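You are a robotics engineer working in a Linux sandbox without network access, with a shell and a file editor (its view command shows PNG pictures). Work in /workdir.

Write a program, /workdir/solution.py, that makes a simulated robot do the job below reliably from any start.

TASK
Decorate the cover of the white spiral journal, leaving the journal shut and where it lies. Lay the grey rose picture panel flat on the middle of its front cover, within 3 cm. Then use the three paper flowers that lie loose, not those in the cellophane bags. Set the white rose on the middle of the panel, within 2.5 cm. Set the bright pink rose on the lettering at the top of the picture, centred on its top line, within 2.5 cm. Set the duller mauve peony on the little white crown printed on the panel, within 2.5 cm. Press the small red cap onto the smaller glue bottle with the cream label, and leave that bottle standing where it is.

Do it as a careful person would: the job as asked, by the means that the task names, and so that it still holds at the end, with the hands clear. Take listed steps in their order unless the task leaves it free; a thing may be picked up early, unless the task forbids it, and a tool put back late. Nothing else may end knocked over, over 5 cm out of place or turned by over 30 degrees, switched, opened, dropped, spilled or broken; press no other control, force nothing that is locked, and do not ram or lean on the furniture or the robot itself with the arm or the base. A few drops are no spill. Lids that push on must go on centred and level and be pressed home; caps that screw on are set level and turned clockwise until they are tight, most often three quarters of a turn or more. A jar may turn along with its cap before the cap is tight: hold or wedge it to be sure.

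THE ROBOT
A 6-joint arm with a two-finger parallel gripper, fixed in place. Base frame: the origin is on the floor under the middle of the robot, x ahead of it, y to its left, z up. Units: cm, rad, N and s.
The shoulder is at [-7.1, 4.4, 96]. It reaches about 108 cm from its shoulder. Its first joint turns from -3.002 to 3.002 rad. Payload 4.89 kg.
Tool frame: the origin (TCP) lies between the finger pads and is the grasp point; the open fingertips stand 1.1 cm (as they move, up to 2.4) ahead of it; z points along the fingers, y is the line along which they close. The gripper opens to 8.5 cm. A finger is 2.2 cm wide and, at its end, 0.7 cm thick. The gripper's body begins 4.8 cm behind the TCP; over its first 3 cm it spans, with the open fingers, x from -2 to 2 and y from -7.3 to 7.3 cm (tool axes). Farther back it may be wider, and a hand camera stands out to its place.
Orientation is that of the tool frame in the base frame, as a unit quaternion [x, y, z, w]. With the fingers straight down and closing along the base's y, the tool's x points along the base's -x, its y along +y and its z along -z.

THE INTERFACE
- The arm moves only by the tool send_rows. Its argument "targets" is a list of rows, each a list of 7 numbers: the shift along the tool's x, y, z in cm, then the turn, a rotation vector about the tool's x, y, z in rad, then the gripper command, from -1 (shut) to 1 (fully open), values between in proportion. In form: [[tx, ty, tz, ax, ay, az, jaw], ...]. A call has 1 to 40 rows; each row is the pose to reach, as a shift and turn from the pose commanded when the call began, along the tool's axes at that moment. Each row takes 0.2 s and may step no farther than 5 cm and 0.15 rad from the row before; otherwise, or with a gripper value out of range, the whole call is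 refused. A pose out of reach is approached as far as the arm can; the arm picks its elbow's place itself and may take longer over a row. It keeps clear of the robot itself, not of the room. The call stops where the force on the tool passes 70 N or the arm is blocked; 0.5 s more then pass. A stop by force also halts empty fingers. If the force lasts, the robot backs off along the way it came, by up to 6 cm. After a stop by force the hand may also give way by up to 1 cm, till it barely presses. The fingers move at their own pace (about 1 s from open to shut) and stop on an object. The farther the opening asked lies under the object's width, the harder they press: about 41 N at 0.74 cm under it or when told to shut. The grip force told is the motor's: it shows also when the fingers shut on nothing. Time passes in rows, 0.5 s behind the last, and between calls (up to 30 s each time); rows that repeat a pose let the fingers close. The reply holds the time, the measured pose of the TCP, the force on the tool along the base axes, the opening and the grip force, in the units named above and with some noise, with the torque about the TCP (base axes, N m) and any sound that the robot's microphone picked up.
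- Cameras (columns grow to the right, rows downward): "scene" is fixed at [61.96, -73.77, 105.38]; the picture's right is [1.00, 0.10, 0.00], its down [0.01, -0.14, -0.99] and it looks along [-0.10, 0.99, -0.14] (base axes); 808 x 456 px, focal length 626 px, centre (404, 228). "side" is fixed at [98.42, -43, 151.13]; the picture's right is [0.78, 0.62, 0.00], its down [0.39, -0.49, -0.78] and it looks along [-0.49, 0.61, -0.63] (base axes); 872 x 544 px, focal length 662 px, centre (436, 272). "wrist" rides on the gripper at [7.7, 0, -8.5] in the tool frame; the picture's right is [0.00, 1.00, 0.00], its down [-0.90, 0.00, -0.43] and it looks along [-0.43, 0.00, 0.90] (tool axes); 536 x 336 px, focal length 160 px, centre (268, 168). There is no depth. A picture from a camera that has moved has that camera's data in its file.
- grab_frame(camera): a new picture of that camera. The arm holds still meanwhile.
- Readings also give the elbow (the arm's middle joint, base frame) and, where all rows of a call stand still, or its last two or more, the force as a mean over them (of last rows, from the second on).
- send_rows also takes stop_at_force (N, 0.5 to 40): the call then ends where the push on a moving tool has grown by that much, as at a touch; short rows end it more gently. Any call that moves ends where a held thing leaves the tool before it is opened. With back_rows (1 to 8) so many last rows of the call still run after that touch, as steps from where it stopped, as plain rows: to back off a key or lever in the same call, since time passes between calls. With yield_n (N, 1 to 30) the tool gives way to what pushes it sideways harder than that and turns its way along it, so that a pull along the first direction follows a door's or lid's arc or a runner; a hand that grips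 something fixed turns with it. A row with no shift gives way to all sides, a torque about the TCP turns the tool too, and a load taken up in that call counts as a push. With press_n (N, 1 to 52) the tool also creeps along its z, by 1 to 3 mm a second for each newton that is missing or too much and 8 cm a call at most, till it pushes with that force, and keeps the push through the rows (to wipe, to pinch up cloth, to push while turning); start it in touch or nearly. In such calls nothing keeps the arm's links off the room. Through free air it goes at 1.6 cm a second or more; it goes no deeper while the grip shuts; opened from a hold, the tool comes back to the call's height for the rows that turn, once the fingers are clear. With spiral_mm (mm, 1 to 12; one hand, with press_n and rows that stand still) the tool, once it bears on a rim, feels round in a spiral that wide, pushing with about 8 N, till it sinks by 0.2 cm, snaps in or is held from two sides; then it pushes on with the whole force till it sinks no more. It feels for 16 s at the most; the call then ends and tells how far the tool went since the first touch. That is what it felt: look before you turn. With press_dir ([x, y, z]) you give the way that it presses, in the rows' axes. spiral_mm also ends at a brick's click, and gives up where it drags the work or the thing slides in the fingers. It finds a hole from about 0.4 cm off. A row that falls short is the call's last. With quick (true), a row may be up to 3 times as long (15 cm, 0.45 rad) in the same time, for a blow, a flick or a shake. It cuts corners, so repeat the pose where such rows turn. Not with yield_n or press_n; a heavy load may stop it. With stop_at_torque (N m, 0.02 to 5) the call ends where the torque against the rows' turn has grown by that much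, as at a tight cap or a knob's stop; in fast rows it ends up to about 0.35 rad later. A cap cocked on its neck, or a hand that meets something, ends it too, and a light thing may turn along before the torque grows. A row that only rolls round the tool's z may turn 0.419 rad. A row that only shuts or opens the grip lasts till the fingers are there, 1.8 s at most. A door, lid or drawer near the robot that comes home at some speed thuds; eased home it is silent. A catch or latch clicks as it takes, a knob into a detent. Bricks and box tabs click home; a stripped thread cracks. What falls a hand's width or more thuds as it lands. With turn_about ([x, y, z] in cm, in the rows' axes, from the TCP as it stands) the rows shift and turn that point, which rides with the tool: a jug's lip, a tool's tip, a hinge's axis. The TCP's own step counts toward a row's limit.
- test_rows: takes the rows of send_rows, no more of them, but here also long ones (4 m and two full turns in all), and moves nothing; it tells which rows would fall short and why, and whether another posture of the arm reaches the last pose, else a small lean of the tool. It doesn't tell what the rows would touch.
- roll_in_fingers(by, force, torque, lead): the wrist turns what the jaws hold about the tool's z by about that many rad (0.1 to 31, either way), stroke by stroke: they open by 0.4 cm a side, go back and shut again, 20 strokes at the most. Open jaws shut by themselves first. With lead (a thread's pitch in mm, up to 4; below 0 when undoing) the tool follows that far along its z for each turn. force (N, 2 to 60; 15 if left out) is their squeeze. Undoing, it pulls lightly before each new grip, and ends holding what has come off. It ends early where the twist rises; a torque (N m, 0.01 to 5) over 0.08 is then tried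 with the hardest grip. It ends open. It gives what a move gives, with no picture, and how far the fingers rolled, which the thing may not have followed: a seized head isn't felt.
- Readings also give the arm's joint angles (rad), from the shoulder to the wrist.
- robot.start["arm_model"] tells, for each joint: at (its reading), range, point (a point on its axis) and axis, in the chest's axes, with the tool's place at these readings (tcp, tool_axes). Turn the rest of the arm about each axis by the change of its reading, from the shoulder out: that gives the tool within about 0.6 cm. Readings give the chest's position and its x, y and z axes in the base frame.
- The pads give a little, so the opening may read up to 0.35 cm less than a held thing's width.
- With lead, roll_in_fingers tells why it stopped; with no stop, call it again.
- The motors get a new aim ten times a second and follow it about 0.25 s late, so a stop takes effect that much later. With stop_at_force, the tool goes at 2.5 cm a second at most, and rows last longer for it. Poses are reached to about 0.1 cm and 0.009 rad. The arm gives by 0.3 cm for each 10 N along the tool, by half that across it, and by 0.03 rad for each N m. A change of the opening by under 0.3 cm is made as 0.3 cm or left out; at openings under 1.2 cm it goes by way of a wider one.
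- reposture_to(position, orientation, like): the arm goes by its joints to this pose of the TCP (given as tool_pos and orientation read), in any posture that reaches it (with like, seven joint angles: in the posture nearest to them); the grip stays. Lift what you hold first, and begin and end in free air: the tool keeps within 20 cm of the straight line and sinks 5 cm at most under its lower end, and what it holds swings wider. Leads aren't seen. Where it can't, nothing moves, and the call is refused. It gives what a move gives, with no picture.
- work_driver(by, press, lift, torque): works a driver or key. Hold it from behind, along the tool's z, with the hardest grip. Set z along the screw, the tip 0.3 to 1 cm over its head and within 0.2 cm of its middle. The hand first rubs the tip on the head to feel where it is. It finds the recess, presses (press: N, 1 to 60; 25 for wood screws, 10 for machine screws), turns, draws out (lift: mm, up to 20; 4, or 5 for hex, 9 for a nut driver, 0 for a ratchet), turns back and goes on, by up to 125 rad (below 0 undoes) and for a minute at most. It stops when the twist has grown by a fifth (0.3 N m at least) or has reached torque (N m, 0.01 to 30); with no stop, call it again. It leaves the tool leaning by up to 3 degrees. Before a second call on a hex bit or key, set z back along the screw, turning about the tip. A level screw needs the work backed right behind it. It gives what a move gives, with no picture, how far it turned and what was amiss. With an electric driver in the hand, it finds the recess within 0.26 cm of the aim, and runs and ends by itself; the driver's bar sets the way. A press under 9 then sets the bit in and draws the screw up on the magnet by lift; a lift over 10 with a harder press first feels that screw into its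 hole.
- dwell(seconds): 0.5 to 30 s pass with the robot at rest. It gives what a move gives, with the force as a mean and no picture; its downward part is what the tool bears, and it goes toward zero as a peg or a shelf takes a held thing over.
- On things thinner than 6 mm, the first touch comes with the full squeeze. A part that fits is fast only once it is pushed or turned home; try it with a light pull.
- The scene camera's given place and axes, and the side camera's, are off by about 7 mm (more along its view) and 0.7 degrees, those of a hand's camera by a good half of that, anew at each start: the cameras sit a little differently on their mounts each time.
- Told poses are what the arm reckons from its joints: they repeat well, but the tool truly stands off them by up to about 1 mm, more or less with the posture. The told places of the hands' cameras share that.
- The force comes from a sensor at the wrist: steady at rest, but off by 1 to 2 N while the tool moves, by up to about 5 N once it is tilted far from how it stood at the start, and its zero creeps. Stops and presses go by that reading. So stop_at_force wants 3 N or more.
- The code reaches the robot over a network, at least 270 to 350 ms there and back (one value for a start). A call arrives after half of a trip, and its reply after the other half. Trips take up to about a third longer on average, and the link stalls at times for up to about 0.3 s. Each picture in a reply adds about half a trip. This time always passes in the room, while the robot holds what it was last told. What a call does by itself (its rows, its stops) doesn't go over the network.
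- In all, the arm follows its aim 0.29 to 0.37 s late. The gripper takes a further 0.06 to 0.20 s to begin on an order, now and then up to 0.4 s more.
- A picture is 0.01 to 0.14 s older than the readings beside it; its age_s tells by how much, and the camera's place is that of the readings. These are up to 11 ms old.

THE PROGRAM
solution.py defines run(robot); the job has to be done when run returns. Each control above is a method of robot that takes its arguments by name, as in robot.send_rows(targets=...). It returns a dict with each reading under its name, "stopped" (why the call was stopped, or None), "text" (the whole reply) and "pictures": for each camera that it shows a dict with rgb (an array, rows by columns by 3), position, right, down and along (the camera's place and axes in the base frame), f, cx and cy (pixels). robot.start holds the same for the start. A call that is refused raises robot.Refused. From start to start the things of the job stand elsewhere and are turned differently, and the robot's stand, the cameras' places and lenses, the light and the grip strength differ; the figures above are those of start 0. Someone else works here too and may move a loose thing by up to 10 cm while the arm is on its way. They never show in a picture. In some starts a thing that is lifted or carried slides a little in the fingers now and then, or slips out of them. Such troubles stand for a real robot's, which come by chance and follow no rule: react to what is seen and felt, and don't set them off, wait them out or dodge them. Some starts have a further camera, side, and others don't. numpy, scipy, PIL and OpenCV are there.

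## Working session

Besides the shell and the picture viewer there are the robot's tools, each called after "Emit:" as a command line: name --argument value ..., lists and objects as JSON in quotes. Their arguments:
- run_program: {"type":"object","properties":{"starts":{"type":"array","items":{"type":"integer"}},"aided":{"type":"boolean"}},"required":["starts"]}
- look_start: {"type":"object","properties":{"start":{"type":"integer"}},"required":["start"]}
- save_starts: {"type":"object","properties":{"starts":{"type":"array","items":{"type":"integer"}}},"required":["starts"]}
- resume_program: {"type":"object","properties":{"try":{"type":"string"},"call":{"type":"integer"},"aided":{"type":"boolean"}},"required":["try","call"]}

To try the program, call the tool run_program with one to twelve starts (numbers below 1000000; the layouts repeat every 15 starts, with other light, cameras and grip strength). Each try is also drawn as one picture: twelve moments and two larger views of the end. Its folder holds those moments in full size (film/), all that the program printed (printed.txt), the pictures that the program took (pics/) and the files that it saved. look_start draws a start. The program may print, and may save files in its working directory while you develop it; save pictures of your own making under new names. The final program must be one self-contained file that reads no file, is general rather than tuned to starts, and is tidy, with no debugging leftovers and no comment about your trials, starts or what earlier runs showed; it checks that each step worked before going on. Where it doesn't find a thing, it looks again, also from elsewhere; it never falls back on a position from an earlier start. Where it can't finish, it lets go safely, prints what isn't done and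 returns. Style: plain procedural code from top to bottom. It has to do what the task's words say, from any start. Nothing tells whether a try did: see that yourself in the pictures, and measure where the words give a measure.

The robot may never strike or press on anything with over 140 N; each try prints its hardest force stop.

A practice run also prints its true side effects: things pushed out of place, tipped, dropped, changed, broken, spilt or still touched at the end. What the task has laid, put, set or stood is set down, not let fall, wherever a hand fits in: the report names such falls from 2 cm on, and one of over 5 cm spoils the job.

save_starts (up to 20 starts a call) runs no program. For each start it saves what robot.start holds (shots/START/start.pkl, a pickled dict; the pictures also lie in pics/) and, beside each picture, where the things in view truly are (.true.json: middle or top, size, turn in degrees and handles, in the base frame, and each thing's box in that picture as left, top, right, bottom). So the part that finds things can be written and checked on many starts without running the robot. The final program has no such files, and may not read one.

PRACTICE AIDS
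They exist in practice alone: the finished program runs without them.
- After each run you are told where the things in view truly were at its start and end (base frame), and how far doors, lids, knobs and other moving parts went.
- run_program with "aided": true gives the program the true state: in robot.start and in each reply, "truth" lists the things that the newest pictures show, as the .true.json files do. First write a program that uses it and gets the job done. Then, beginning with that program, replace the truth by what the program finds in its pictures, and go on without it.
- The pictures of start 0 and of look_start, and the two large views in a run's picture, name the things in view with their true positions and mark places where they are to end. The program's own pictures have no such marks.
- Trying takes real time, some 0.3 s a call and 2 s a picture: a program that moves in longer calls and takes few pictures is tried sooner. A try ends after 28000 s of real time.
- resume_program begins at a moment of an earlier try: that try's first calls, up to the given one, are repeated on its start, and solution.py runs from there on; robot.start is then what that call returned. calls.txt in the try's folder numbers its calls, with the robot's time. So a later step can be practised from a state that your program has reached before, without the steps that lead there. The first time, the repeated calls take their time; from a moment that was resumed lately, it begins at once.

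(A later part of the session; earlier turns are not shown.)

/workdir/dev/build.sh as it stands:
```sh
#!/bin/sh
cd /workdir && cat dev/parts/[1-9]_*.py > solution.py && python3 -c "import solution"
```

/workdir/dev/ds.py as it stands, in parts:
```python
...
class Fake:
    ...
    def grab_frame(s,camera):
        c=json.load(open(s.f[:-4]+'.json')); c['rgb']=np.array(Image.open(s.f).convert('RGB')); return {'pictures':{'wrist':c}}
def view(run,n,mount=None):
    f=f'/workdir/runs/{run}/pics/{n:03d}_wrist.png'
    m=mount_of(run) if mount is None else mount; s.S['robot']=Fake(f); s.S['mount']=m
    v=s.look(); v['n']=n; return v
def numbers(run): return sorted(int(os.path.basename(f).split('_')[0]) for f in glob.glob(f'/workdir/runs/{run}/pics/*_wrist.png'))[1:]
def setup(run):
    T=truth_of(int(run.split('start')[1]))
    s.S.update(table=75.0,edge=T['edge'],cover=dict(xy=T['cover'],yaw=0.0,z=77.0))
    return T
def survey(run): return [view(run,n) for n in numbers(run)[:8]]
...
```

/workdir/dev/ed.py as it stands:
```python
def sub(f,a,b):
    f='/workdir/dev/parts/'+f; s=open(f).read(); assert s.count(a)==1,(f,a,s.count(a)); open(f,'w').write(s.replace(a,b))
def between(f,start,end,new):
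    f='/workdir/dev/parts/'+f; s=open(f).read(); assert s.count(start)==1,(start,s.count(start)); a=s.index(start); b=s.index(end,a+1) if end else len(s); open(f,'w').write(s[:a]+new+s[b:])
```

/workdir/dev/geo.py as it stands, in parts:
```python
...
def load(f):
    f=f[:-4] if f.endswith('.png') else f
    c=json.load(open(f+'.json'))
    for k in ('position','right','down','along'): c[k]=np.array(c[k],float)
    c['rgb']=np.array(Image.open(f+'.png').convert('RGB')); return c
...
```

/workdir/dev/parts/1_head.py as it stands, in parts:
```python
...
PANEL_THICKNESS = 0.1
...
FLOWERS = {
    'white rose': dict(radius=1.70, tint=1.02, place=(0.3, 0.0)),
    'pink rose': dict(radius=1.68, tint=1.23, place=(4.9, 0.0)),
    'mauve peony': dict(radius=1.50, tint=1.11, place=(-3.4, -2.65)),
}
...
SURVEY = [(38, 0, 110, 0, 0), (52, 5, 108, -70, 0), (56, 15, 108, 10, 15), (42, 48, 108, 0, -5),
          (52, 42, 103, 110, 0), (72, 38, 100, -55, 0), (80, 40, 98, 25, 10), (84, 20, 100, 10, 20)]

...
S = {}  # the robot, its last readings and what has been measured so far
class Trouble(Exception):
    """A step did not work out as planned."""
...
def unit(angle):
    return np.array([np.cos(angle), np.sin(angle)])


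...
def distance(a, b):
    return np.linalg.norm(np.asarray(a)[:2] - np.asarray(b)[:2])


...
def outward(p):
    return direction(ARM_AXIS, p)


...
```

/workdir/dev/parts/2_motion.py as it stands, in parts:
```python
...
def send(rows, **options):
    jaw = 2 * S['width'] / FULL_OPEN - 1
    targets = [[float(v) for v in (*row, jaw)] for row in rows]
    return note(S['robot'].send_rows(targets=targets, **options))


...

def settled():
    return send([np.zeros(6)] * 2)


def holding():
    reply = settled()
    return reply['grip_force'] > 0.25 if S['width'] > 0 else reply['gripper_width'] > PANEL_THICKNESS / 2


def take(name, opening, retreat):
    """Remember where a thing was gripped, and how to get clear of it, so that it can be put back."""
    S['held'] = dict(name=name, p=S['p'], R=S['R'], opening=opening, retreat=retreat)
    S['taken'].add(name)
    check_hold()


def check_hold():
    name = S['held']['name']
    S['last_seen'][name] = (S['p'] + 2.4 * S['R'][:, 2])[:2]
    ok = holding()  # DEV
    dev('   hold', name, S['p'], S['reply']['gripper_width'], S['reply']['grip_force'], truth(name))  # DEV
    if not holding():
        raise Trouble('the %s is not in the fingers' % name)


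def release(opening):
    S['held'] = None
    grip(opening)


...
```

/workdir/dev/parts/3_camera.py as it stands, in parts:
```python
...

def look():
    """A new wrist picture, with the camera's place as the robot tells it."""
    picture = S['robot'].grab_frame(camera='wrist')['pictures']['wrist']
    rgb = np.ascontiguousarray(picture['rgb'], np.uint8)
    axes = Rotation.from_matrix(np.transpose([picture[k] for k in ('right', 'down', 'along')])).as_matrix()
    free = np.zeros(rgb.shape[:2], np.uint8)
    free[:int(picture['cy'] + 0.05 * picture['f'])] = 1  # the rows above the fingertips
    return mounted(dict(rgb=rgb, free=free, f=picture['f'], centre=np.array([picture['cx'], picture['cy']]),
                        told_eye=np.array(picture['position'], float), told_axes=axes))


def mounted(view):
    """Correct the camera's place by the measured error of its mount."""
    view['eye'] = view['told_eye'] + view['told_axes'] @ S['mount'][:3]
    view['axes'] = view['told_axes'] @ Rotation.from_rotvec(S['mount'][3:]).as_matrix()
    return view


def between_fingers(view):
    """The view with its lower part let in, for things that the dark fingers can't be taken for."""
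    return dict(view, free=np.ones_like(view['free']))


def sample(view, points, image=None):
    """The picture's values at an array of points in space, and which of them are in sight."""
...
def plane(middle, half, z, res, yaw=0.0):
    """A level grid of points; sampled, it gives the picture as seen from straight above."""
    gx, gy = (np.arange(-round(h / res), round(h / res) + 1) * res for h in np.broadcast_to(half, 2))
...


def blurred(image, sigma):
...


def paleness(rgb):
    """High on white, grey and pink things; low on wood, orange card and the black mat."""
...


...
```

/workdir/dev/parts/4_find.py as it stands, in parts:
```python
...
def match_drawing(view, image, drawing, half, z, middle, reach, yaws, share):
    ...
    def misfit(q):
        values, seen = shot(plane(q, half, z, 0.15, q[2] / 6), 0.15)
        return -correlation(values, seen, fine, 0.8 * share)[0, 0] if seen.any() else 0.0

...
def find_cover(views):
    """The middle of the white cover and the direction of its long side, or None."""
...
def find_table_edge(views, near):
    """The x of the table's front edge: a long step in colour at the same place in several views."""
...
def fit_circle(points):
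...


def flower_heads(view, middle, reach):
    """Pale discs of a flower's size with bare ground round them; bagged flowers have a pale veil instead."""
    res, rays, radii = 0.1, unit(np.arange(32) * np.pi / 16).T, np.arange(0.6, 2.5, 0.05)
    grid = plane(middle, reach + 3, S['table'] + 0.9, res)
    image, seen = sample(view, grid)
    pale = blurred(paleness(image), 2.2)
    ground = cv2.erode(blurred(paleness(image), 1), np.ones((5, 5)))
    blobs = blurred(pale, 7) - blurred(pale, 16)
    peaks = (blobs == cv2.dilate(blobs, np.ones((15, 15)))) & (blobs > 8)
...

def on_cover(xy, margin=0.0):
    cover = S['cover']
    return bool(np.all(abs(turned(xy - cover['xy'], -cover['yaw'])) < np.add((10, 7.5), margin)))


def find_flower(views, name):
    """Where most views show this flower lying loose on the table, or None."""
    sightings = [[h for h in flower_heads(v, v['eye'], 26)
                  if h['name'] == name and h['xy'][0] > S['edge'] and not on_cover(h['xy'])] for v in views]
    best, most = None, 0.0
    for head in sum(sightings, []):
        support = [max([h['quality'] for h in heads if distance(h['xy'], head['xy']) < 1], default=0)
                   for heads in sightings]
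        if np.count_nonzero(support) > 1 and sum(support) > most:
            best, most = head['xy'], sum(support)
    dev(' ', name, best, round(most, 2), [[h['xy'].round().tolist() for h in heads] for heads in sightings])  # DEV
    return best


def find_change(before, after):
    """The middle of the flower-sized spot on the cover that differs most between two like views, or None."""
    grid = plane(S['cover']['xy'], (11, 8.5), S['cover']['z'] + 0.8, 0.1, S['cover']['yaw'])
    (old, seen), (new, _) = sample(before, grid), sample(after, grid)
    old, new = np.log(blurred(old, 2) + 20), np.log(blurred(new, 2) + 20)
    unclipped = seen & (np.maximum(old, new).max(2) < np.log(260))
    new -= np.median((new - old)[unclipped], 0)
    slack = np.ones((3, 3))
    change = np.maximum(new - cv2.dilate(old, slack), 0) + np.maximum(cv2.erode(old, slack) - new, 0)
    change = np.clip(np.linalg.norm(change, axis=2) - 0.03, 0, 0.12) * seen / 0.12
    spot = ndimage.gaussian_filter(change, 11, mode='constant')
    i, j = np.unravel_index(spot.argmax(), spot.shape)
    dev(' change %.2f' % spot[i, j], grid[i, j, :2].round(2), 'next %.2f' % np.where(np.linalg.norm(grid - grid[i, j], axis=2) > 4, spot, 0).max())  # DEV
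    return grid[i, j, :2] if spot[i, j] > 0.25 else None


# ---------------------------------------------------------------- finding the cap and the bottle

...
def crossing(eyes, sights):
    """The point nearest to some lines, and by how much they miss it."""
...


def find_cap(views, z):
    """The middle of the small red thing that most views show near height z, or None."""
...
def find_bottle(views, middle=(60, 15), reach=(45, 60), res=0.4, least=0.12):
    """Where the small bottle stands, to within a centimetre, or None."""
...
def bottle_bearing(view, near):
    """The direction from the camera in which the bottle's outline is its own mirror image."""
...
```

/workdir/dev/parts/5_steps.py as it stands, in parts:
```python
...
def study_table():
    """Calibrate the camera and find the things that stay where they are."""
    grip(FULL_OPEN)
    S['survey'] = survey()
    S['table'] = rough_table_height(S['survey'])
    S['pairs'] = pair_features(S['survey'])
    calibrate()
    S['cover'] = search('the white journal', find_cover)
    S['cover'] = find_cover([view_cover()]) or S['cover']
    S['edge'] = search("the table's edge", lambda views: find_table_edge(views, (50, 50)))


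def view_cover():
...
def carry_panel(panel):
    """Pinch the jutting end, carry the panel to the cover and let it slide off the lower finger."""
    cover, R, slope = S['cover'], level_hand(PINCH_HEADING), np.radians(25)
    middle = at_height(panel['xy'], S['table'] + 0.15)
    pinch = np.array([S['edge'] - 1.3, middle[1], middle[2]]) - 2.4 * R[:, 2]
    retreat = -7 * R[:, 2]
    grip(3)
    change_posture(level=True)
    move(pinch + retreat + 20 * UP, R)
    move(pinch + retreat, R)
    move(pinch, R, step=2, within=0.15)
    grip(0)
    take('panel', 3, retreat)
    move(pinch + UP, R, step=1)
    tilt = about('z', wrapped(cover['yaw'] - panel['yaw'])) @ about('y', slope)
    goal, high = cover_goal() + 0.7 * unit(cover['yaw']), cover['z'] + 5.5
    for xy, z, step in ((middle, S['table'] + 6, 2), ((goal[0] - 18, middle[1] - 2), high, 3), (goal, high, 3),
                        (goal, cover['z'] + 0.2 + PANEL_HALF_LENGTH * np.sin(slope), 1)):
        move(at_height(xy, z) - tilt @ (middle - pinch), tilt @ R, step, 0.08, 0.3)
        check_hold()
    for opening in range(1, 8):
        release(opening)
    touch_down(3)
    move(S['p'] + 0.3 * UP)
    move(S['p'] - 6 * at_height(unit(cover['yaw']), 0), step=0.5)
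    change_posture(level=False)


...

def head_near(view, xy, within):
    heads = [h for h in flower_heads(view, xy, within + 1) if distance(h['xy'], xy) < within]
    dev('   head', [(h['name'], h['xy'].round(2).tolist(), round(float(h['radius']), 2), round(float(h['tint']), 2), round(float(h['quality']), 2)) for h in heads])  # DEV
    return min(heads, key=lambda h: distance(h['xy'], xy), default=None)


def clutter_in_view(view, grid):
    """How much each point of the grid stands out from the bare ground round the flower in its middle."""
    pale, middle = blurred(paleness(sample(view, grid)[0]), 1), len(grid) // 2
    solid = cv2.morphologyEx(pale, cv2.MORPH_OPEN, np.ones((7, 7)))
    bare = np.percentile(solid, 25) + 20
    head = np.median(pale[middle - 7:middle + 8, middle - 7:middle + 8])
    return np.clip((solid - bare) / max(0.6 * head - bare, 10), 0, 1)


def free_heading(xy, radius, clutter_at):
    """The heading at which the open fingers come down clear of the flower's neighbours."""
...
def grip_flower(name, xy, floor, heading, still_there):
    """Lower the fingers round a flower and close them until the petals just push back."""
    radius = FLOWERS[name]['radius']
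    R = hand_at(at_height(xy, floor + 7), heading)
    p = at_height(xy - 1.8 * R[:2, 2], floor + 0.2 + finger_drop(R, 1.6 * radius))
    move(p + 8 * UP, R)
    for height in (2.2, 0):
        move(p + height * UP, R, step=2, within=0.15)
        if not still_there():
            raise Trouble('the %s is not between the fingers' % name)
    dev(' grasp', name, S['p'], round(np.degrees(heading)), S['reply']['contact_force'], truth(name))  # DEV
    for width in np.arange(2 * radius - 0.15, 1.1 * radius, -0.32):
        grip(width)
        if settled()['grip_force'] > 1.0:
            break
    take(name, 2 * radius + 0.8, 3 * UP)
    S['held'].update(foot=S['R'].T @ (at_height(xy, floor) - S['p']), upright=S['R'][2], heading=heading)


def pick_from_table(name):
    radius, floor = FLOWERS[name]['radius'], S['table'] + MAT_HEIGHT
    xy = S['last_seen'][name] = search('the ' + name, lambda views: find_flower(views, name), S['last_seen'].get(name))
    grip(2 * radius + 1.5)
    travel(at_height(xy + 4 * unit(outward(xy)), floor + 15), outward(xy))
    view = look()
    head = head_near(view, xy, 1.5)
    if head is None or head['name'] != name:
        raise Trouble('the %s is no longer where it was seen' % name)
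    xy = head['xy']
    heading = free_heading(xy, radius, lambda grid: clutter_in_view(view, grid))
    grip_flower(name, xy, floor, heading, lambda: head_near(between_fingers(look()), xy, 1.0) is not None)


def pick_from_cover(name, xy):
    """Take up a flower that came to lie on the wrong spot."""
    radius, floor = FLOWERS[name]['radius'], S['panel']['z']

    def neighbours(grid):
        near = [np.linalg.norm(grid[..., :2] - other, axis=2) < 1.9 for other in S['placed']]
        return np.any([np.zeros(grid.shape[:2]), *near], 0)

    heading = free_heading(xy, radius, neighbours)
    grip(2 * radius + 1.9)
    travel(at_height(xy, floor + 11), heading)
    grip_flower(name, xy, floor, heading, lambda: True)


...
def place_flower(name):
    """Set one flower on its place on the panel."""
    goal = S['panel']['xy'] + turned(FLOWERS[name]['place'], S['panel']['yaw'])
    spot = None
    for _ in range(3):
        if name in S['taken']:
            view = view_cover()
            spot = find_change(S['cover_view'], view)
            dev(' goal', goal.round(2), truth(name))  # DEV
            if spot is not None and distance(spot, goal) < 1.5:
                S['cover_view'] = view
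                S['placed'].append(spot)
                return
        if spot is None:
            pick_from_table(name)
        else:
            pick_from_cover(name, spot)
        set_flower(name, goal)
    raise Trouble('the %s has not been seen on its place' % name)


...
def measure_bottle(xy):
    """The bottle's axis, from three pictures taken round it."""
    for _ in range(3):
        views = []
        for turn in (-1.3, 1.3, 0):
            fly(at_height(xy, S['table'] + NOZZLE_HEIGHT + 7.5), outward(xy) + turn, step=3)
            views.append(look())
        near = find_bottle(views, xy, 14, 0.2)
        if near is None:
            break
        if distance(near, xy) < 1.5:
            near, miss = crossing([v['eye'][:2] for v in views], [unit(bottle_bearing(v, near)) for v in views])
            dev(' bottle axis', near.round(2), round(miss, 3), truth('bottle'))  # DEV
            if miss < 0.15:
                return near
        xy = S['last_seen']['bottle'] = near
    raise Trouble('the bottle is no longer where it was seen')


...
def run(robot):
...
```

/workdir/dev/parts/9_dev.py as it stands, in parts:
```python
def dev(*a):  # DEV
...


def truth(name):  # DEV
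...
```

View /workdir/view/a.png

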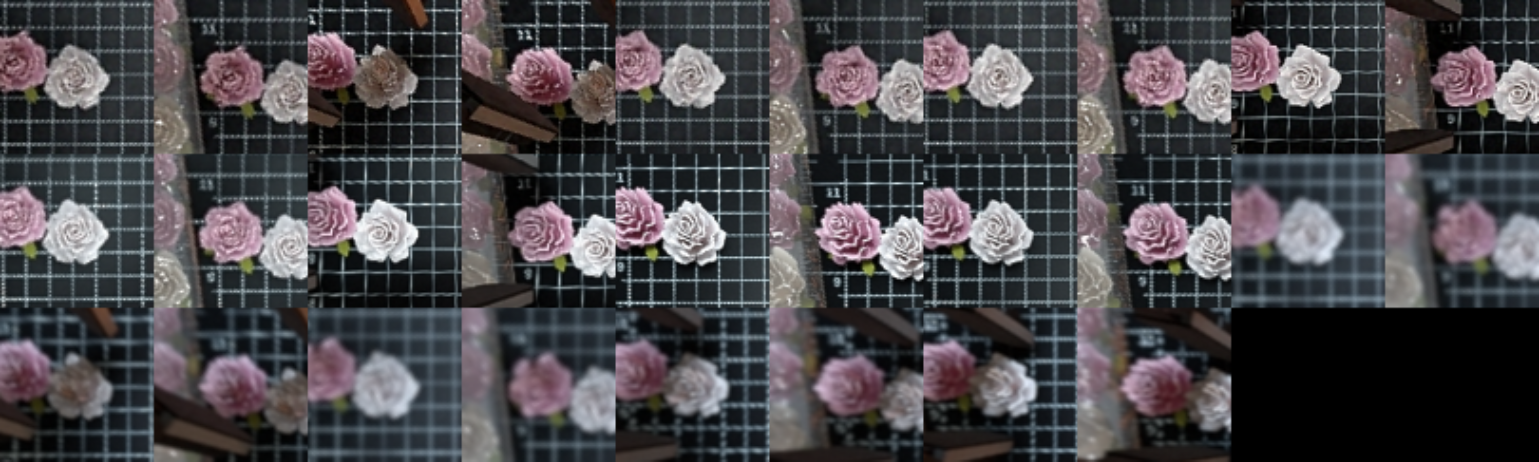

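```bash
cd /workdir/dev && python3 - <<'EOF'
from ed import *
between('3_camera.py','def look():','def mounted','''def look():
    """A new wrist picture, with the camera's place as the robot tells it and a mask of the fingers."""
    picture = S['robot'].grab_frame(camera='wrist')['pictures']['wrist']
    rgb = np.ascontiguousarray(picture['rgb'], np.uint8)
    axes = Rotation.from_matrix(np.transpose([picture[k] for k in ('right', 'down', 'along')])).as_matrix()
    rows, columns = np.indices(rgb.shape[:2])
    down, aside = (rows - picture['cy']) / picture['f'], abs(columns - picture['cx']) / picture['f']
    gap = S['width'] / 25 - 0.06
    free = (down < 0.07) | ((aside < gap) & (down < 0.55)) | (aside > gap + 0.12 + 1.5 * down)
    return mounted(dict(rgb=rgb, free=np.uint8(free), f=picture['f'], centre=np.array([picture['cx'], picture['cy']]),
                        told_eye=np.array(picture['position'], float), told_axes=axes))


''')
sub('4_find.py',"0.8 * share)[0, 0]","share - 0.03)[0, 0]")
between('4_find.py','def flower_heads','def on_cover','''def head_outline(view, centre):
    """The circle that fits the rim of the pale patch at this place, or None."""
    res, rays, radii = 0.1, unit(np.arange(32) * np.pi / 16).T, np.arange(0.6, 2.5, 0.05)
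    grid = plane(centre, 4, S['table'] + 0.9, res)
    image, seen = sample(view, grid)
    pale = blurred(paleness(image), 2.2)

    def on_rings(values, rings=(0.3, 0.6, 0.9)):
        xy = centre + rays[:, None] * np.asarray(rings)[:, None] - grid[0, 0, :2]
        return ndimage.map_coordinates(np.float32(values), np.moveaxis(xy / res, -1, 0), order=1, mode='nearest')

    for tolerance in (0.45, 0.3, 0.3, 0.25):
        inner, outer = np.median(on_rings(pale)), np.percentile(on_rings(pale, [2.3]), 35)
        outside = on_rings(pale, radii) < (inner + outer) / 2
        rim = radii[np.argmax(outside & np.roll(outside, -6, 1), 1)]
        good = outside[:, -10:].any(1) & (rim > 0.9) & (rim < 2.2)
        points = centre + rays * rim[:, None]
        for _ in range(2):
            if good.sum() < 9:
                return None
            centre, radius = fit_circle(points[good])
            good = abs(np.linalg.norm(points - centre, axis=1) - radius) < tolerance
    if not 1.25 < radius < 2.05 or inner < 1.3 * outer + 12:
        return None
    red, green, blue = (on_rings(image[..., k]).mean() + 1 for k in range(3))
    ground = cv2.erode(blurred(paleness(image), 1), np.ones((5, 5)))
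    return dict(xy=centre, radius=radius, roundness=good.mean() * on_rings(seen, [2.0]).min(),
                tint=(red + blue) / (2 * green), pale=blue > max(70, 0.95 * green),
                veil=np.median(on_rings(ground, [radius + 0.6])) / blue)


def flower_heads(view, reach=26):
    """Pale discs of a flower's size with bare ground round them; bagged flowers have a pale veil instead."""
    grid = plane(view['eye'], reach, S['table'] + 0.9, 0.2)
    image, seen = sample(view, grid)
    pale = np.log(paleness(image) + 30)
    blobs = blurred(pale, 3) - blurred(pale, 8)
    peaks = (blobs == cv2.dilate(blobs, np.ones((5, 5)))) & (blobs > 0.08) & seen
    heads = []
    for head in filter(None, (head_outline(view, seed) for seed in grid[peaks][:, :2])):
        misfits = {name: ((head['tint'] - f['tint']) / 0.035) ** 2 + ((head['radius'] - f['radius']) / 0.1) ** 2
                   for name, f in FLOWERS.items()}
        if head['roundness'] > 0.6 and head['pale'] and head['veil'] < 0.52 and min(misfits.values()) < 16:
            heads.append(dict(head, name=min(misfits, key=misfits.get), quality=head['roundness'] - head['veil']))
    return heads


def head_near(view, xy, within):
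    """The centre of the flower that lies about at this place, or None."""
    head = head_outline(between_fingers(view), xy)
    dev('   head', head and ((head['xy'] - xy).round(2), *(round(float(head[k]), 2) for k in ('radius', 'roundness', 'tint'))))  # DEV
    return head['xy'] if head and head['roundness'] > 0.3 and distance(head['xy'], xy) < within else None


''')
between('4_find.py','def find_flower','def find_change','''def find_flower(views, name):
    """Where most views show this flower lying loose on the table, or None."""
    sightings = [[h for h in flower_heads(v) if h['name'] == name and h['xy'][0] > S['edge'] and not on_cover(h['xy'])]
                 for v in views]
    groups = []
    for head in sum(sightings, []):
        near = [[h for h in heads if distance(h['xy'], head['xy']) < 1] for heads in sightings]
        groups.append([heads[0] for heads in near if heads])
    best = max(groups, key=lambda group: sum(h['quality'] for h in group), default=[])
    dev(' ', name, [(h['xy'].round(1).tolist(), round(float(h['quality']), 2)) for h in best], 'of', len(groups))  # DEV
    return np.median([h['xy'] for h in best], 0) if len(best) > 1 else None


''')
between('5_steps.py','def head_near','def clutter_in_view','')
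EOF
sed -i "s/s.S\['robot'\]=Fake(f);/s.S['robot']=Fake(f); s.S['width']=width;/; s/def view(run,n,mount=None)/def view(run,n,mount=None,width=8.5)/" ds.py
sh build.sh; cat > t5.py <<'EOF'
from ds import *
import time
runs=sys.argv[1:] or ['016_start16','017_start17','017_start18','017_start19','017_start20']+['015_start%d'%k for k in (2,3,4,5,7,8,9,12,13,14)]
def one(run):
    T=setup(run); V=survey(run) if run[:3]!='015' else [view(run,n) for n in numbers(run)]; t=time.time(); out=run[4:]
    log=[]; s.dev=lambda *a: log.append(a)
    c=s.find_cover(V); out+=' cover %s %s'%(max(log[-1][1]),c and (np.round(c['xy']-T['cover'],1),round(np.degrees(c['yaw']))))
    H=[s.flower_heads(v) for v in V]
    for name in s.FLOWERS:
        hit=sum(any(h['name']==name and s.distance(h['xy'],T[name])<1 for h in hs) for hs in H)
        wrong=sum(any(h['name']!=name and s.distance(h['xy'],T[name])<1 for h in hs) for hs in H)
        xy=s.find_flower(V,name)
        out+=' | %s %d/%d %s'%(name[0],hit,wrong,None if xy is None else np.round(xy-T[name],1))
    out+=' false '+str([(h['name'][0],*h['xy'].round().astype(int).tolist(),round(float(h['quality']),1)) for hs in H for h in hs if all(s.distance(h['xy'],T[n])>1 for n in s.FLOWERS)])
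    b=s.find_bottle(V); out+=' bot %s %s %s'%(log[-1][0][-4:],None if b is None else np.round(b-T['bottle'],1),log[-1][-1])
    c=s.find_cap(V,75.9); out+=' cap %s'%(None if c is None or T['cap'] is None else np.round(c[:2]-T['cap'],1))
    out+=' edge %s'%(np.round((s.find_table_edge(V,(50,50)) or 0)-T['edge'],1))
    return out
if __name__=='__main__':
    from multiprocessing import Pool
    cv2.setNumThreads(1)
    for o in Pool(4).map(one,runs): print(o)
EOF
nproc; time python3 t5.py
```

```text
2
start16 cover 0.78 (array([-0. ,  0.1]), 0) | w 3/0 [-0.   0.1] | p 3/0 [ 0. -0.] | m 4/0 [0.  0.1] false [('w', 40, 14, 0.7), ('w', 41, 14, 0.6), ('w', 22, 43, 0.2)] bot 0.42 [0.2 0. ] next 0.22 cap None edge 0.2
start17 cover 0.9 (array([0.1, 0.1]), 0) | w 4/0 [-0.   0.1] | p 4/0 [ 0.  -0.1] | m 3/0 [0. 0.] false [] bot 0.37 [-0.1 -0.1] next 0.17 cap None edge 0.1
start18 cover 0.77 (array([-0.3,  0.2]), 2) | w 3/0 [-0.1  0.1] | p 2/0 [-0.1  0. ] | m 3/0 [-0.1  0.1] false [('w', 34, 20, 0.6), ('w', 22, 43, 0.3), ('w', 27, 35, 0.6)] bot 0.36 [0.3 0.3] next 0.18 cap [-0.   0.1] edge 0.0
start19 cover 0.81 (array([-0.,  0.]), 0) | w 3/0 [-0.1  0.1] | p 3/0 [-0.1 -0. ] | m 5/0 [0. 0.] false [('w', 53, 14, 0.9), ('w', 53, 14, 0.9), ('w', 54, 14, 0.7), ('w', 54, 14, 0.7), ('w', 23, 42, 0.4)] bot 0.38 [ 0.4 -0.1] next 0.21 cap [0.  0.1] edge 0.1
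start20 cover 0.81 (array([-0.1,  0.1]), 0) | w 4/0 [-0.  0.] | p 4/0 [ 0.  -0.1] | m 2/0 [-0.  -0.1] false [('w', 50, 3, 0.4), ('w', 52, 3, 0.3), ('w', 48, 1, 0.7), ('w', 48, 1, 0.7), ('w', 48, 1, 0.6), ('w', 21, 42, 0.6), ('w', 22, 33, 0.5), ('w', 95, 5, 0.2)] bot 0.41 [ 0.1 -0. ] next 0.19 cap [ 0. -0.] edge 0.1
start2 cover 0.83 (array([0., 0.]), 0) | w 4/0 [-0.1  0.1] | p 5/0 [-0.  -0.1] | m 2/0 [-0.2  0.1] false [('w', 31, -17, 0.7), ('w', 31, -17, 0.7), ('w', 13, 47, 0.3)] bot 0.39 [-0.1 -0.1] next 0.17 cap None edge 0.1
start3 cover 0.79 (array([-0.1, -0.2]), 0) | w 4/0 [-0.1 -0. ] | p 5/0 [ 0.  -0.1] | m 3/0 [-0.2  0. ] false [('w', 34, 20, 0.6), ('m', 27, 22, 0.6), ('w', 13, 48, 0.4)] bot 0.41 [0.3 0.3] next 0.12 cap [-0. -0.] edge 0.2
start4 cover 0.61 None | w 4/0 [-0.1  0.1] | p 4/0 [0. 0.] | m 5/0 [-0.   0.2] false [('w', 14, 47, 0.4)] bot 0.30 [ 0.  -0.1] next 0.13 cap [-0.   0.1] edge 0.1
start5 cover 0.61 None | w 4/0 [-0.1  0.1] | p 4/0 [-0. -0.] | m 3/0 [-0.   0.1] false [('w', 50, 3, 0.4), ('w', 52, 3, 0.2), ('w', 50, -1, 0.6), ('w', 50, -1, 0.6), ('w', 13, 47, 0.4), ('w', 94, 5, 0.2)] bot 0.26 [ 0.1 -0. ] next 0.16 cap [-0.1  0.1] edge 0.2
start7 cover 0.62 None | w 3/0 [-0.1  0. ] | p 4/0 [-0.1 -0.1] | m 3/0 [0.1 0.1] false [('w', 14, 48, 0.4)] bot 0.31 [0.2 0. ] next 0.11 cap None edge 0.1
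start8 cover 0.65 None | w 3/0 [ 0.  -0.1] | p 3/0 [ 0.1 -0.2] | m 3/0 [ 0.2 -0. ] false [('w', 43, 10, 0.5), ('w', 44, 11, 0.4), ('w', 43, 6, 0.5), ('w', 43, 7, 0.5), ('w', 14, 47, 0.4), ('w', 99, 0, 0.2)] bot 0.30 [ 0.1 -0.1] next 0.14 cap None edge 0.3
start9 cover 0.6 None | w 3/0 [ 0.1 -0.2] | p 4/0 [-0.  -0.2] | m 3/0 [0. 0.] false [('w', 15, 47, 0.4)] bot 0.33 [-0.1 -0. ] next 0.11 cap None edge 0.1
start12 cover 0.62 None | w 4/0 [-0.2  0.1] | p 5/0 [-0.1 -0. ] | m 5/0 [-0.1  0.1] false [('w', 37, 24, 1.0), ('w', 37, 24, 1.0), ('w', 13, 47, 0.4), ('w', 94, 5, 0.2)] bot 0.33 [0.3 0. ] next 0.19 cap [-0.1  0.1] edge 0.1
start13 cover 0.63 None | w 3/0 [-0.  -0.2] | p 4/0 [-0.1 -0.1] | m 3/0 [-0.1  0.1] false [('w', 47, 11, 0.3), ('w', 47, 7, 0.5), ('w', 47, 7, 0.5), ('w', 13, 47, 0.4)] bot 0.29 [-0.1  0.2] next 0.16 cap [-0.1  0.2] edge 0.2
start14 cover 0.57 None | w 5/0 [-0.2  0. ] | p 4/0 [-0.1 -0. ] | m 4/0 [-0.2  0.2] false [('m', 27, 22, 0.5), ('w', 14, 48, 0.4)] bot 0.39 [-0.1  0.3] next 0.13 cap None edge 0.1
real	1m18.967s
user	2m30.072s
sys	0m3.637s
```

```bash
cd /workdir/dev && python3 - <<'EOF'
from ds import *
rng=np.random.default_rng(0)
for run in ['016_start16','017_start17','017_start19','017_start20']:
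    T=setup(run); done=set(); res={}; off={1.0:[],1.5:[],2.5:[],4:[]}
    for n in numbers(run):
        c=json.load(open(f'/workdir/runs/{run}/pics/{n:03d}_wrist.json')); p=np.array(c['position'])
        key=tuple(np.round(p/2.5))
        if key in done or p[2]>100 or n<100: continue
        for name in s.FLOWERS:
            if s.distance(p,T[name])>15: continue
            done.add(key); v=view(run,n); h=s.head_outline(s.between_fingers(v),T[name])
            res.setdefault(name[0],[]).append('%d:'%n+('-' if h is None else '%.1f/%.1f'%(s.distance(h['xy'],T[name]),h['roundness'])))
            if h is not None:
              for d in off:
                for a in range(8): off[d].append(s.head_near(v,T[name]+d*s.unit(a*np.pi/4),0.8) is not None)
    print(run,{k:' '.join(v) for k,v in res.items()},{d:round(np.mean(o),2) for d,o in off.items()})
EOF
```

```text
016_start16 {'w': '104:0.2/0.9 107:0.3/0.9 259:- 262:- 290:-', 'p': '104:0.1/0.6 107:0.1/0.6 259:0.3/1.0 262:0.4/0.9 290:-', 'm': '104:0.1/1.0 107:0.4/1.0 259:0.1/0.0 262:0.2/0.9 287:0.0/0.8 290:- 299:- 303:-'} {1.0: np.float64(0.1), 1.5: np.float64(0.0), 2.5: np.float64(0.0), 4: np.float64(0.01)}
017_start17 {'w': '109:0.1/0.9 112:0.3/0.5 167:0.1/0.9 223:0.1/0.9 261:0.0/0.9', 'p': '109:0.1/0.8 112:0.2/0.5 167:0.1/0.8 223:0.1/0.8 261:0.2/0.8', 'm': '266:0.1/1.0 269:0.2/0.9 282:-'} {1.0: np.float64(0.07), 1.5: np.float64(0.01), 2.5: np.float64(0.01), 4: np.float64(0.03)}
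017_start19 {'w': '240:0.2/0.9 243:0.1/0.9 289:0.1/0.8 293:0.2/0.8 307:0.2/0.8', 'p': '240:0.1/0.8 243:0.3/0.8 289:0.1/0.8 293:0.1/0.9 307:0.1/0.8', 'm': '240:- 243:0.3/1.0 289:0.1/0.9 293:0.1/1.0 307:-'} {1.0: np.float64(0.04), 1.5: np.float64(0.0), 2.5: np.float64(0.0), 4: np.float64(0.02)}
017_start20 {'w': '128:0.1/0.9 131:0.7/0.7 142:0.1/0.9 159:0.5/1.0 161:0.6/1.0 172:- 236:- 240:- 255:-', 'p': '128:0.3/0.8 131:0.2/0.6 142:0.2/0.8 159:0.2/0.6 161:0.2/0.4 172:1.0/0.8 236:0.3/1.0 240:0.4/0.9 255:-', 'm': '128:0.1/0.0 131:0.3/1.0 142:0.1/0.0 236:- 284:0.1/1.0 287:0.2/0.9 299:-'} {1.0: np.float64(0.15), 1.5: np.float64(0.03), 2.5: np.float64(0.01), 4: np.float64(0.01)}
```

```bash
cd /workdir/dev && python3 - <<'EOF'
from ed import *
sub('1_head.py',"(84, 20, 100, 10, 20)]","(84, 20, 100, 10, 26)]")
between('2_motion.py','def settled','def take','''def settled():
    return send([np.zeros(6)] * 2)


def squeeze():
    """The grip force, as a mean over a few readings."""
    return np.mean([settled()['grip_force'] for _ in range(3)])


def holding():
    return squeeze() > 0.5 if S['width'] > 0 else settled()['gripper_width'] > PANEL_THICKNESS / 2


''')
between('2_motion.py','def check_hold','def release','''def check_hold():
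    name = S['held']['name']
    S['last_seen'][name] = (S['p'] + 2.4 * S['R'][:, 2])[:2]
    if not holding():
        dev('   LOST', name, S['p'], S['reply']['gripper_width'], S['reply']['grip_force'], truth(name))  # DEV
        raise Trouble('the %s is not in the fingers' % name)
    dev('   hold', name, S['p'], S['reply']['gripper_width'], S['reply']['grip_force'], truth(name))  # DEV


''')
between('4_find.py','def find_flower','    groups = []','''def lies_loose(xy):
    """Whether a flower seen here is on the table, and not the cover's print or the bottle from above."""
    return xy[0] > S['edge'] and not on_cover(xy) and (S['bottle'] is None or distance(xy, S['bottle']) > 6)


def find_flower(views, name):
    """Where most views show this flower lying loose on the table, or None."""
    sightings = [[h for h in flower_heads(v) if h['name'] == name and lies_loose(h['xy'])] for v in views]
''')
between('4_find.py','def find_change','# ---------------------------------------------------------------- finding the cap','''def find_change(before, after, expected):
    """The middle of a flower-sized spot that differs between two like views of the cover, or None."""
    grid = plane(S['cover']['xy'], (11, 8.5), S['cover']['z'] + 0.8, 0.1, S['cover']['yaw'])
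    (old, seen), (new, _) = sample(before, grid), sample(after, grid)
    old, new = np.log(blurred(old, 2) + 20), np.log(blurred(new, 2) + 20)
    brightest = np.log(255)
    gain = np.median((new - old)[seen & (np.maximum(old, new).max(2) < brightest)], 0)
    old, new = (np.minimum(image, brightest - np.maximum(gain, 0)) for image in (old, new - gain))
    slack = np.ones((3, 3))
    change = np.maximum(new - cv2.dilate(old, slack), 0) + np.maximum(cv2.erode(old, slack) - new, 0)
    change = np.clip(np.linalg.norm(change, axis=2) - 0.03, 0, 0.12) * seen / 0.12
    change = ndimage.gaussian_filter(change, 11, mode='constant')
    spots = grid[(change == cv2.dilate(change, np.ones((25, 25)))) & (change > 0.22)][:, :2]
    dev(' change %.2f' % change.max(), spots.round(1).tolist(), 'far %.2f' % np.where(np.linalg.norm(grid[..., :2] - expected, axis=2) > 4, change, 0).max())  # DEV
    return min(spots, key=lambda spot: distance(spot, expected), default=None)


''')
sub('5_steps.py',"find_change(S['cover_view'], view)","find_change(S['cover_view'], view, goal)")
sub('5_steps.py',"""find_table_edge(views, (50, 50)))
""","""find_table_edge(views, (50, 50)))
    S['bottle'] = find_bottle(S['survey'])
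""")
sub('5_steps.py',"if settled()['grip_force'] > 1.0:","if squeeze() > 1.2:")
between('5_steps.py',"    head = head_near(view, xy, 1.5)","def pick_from_cover","""    if not head_near(view, xy):
        raise Trouble('the %s is no longer where it was seen' % name)
    heading = free_heading(xy, radius, lambda grid: clutter_in_view(view, grid))
    grip_flower(name, xy, floor, heading, lambda: head_near(look(), xy))


""")
between('4_find.py','def head_near','def on_cover','''def head_near(view, xy):
    """Whether a close view still shows a flower at this place."""
    head = head_outline(between_fingers(view), xy)
    dev('   head', head and ((head['xy'] - xy).round(2), *(round(float(head[k]), 2) for k in ('radius', 'roundness', 'tint'))))  # DEV
    return head is not None and head['roundness'] > 0.3 and distance(head['xy'], xy) < 0.9


''')
sub('5_steps.py',"""outward(xy) + turn, step=3)
            views.append(look())""","""outward(xy) + turn, step=3)
            views.append(between_fingers(look()))""")
sub('5_steps.py',"((middle, S['table'] + 6, 2),","((middle + [3, 0, 0], S['table'] + 6, 2),")
EOF
sh build.sh; python3 - <<'EOF'
from ds import *
s.dev=print
for run,seq in (('017_start20',[122,196,230,277,320]),('017_start17',[102,303])):
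    T=setup(run)
    for a,b in zip(seq,seq[1:]): s.find_change(view(run,a),view(run,b),T['cover'])
T=setup('017_start17'); V=[s.between_fingers(view('017_start17',n)) for n in (332,335,337)]
near=s.find_bottle(V,(30.8,-15),14,0.2); print(near, s.crossing([v['eye'][:2] for v in V], [s.unit(s.bottle_bearing(v, near)) for v in V]),T['bottle'])
EOF
```

```text
 change 0.50 [[91.0, 21.7]] far 0.14
 change 0.13 [] far 0.13
 change 0.48 [[95.6, 21.8]] far 0.48
 change 0.35 [[87.9, 18.0]] far 0.35
 change 0.44 [[87.9, 18.8]] far 0.44
  bottle 0.47 [ 30.6 -14.8] 3.0 next 0.05
[ 30.6 -14.8] (array([ 30.94196803, -14.89969024]), np.float64(0.02376693098136876)) [ 30.9 -14.9]
```

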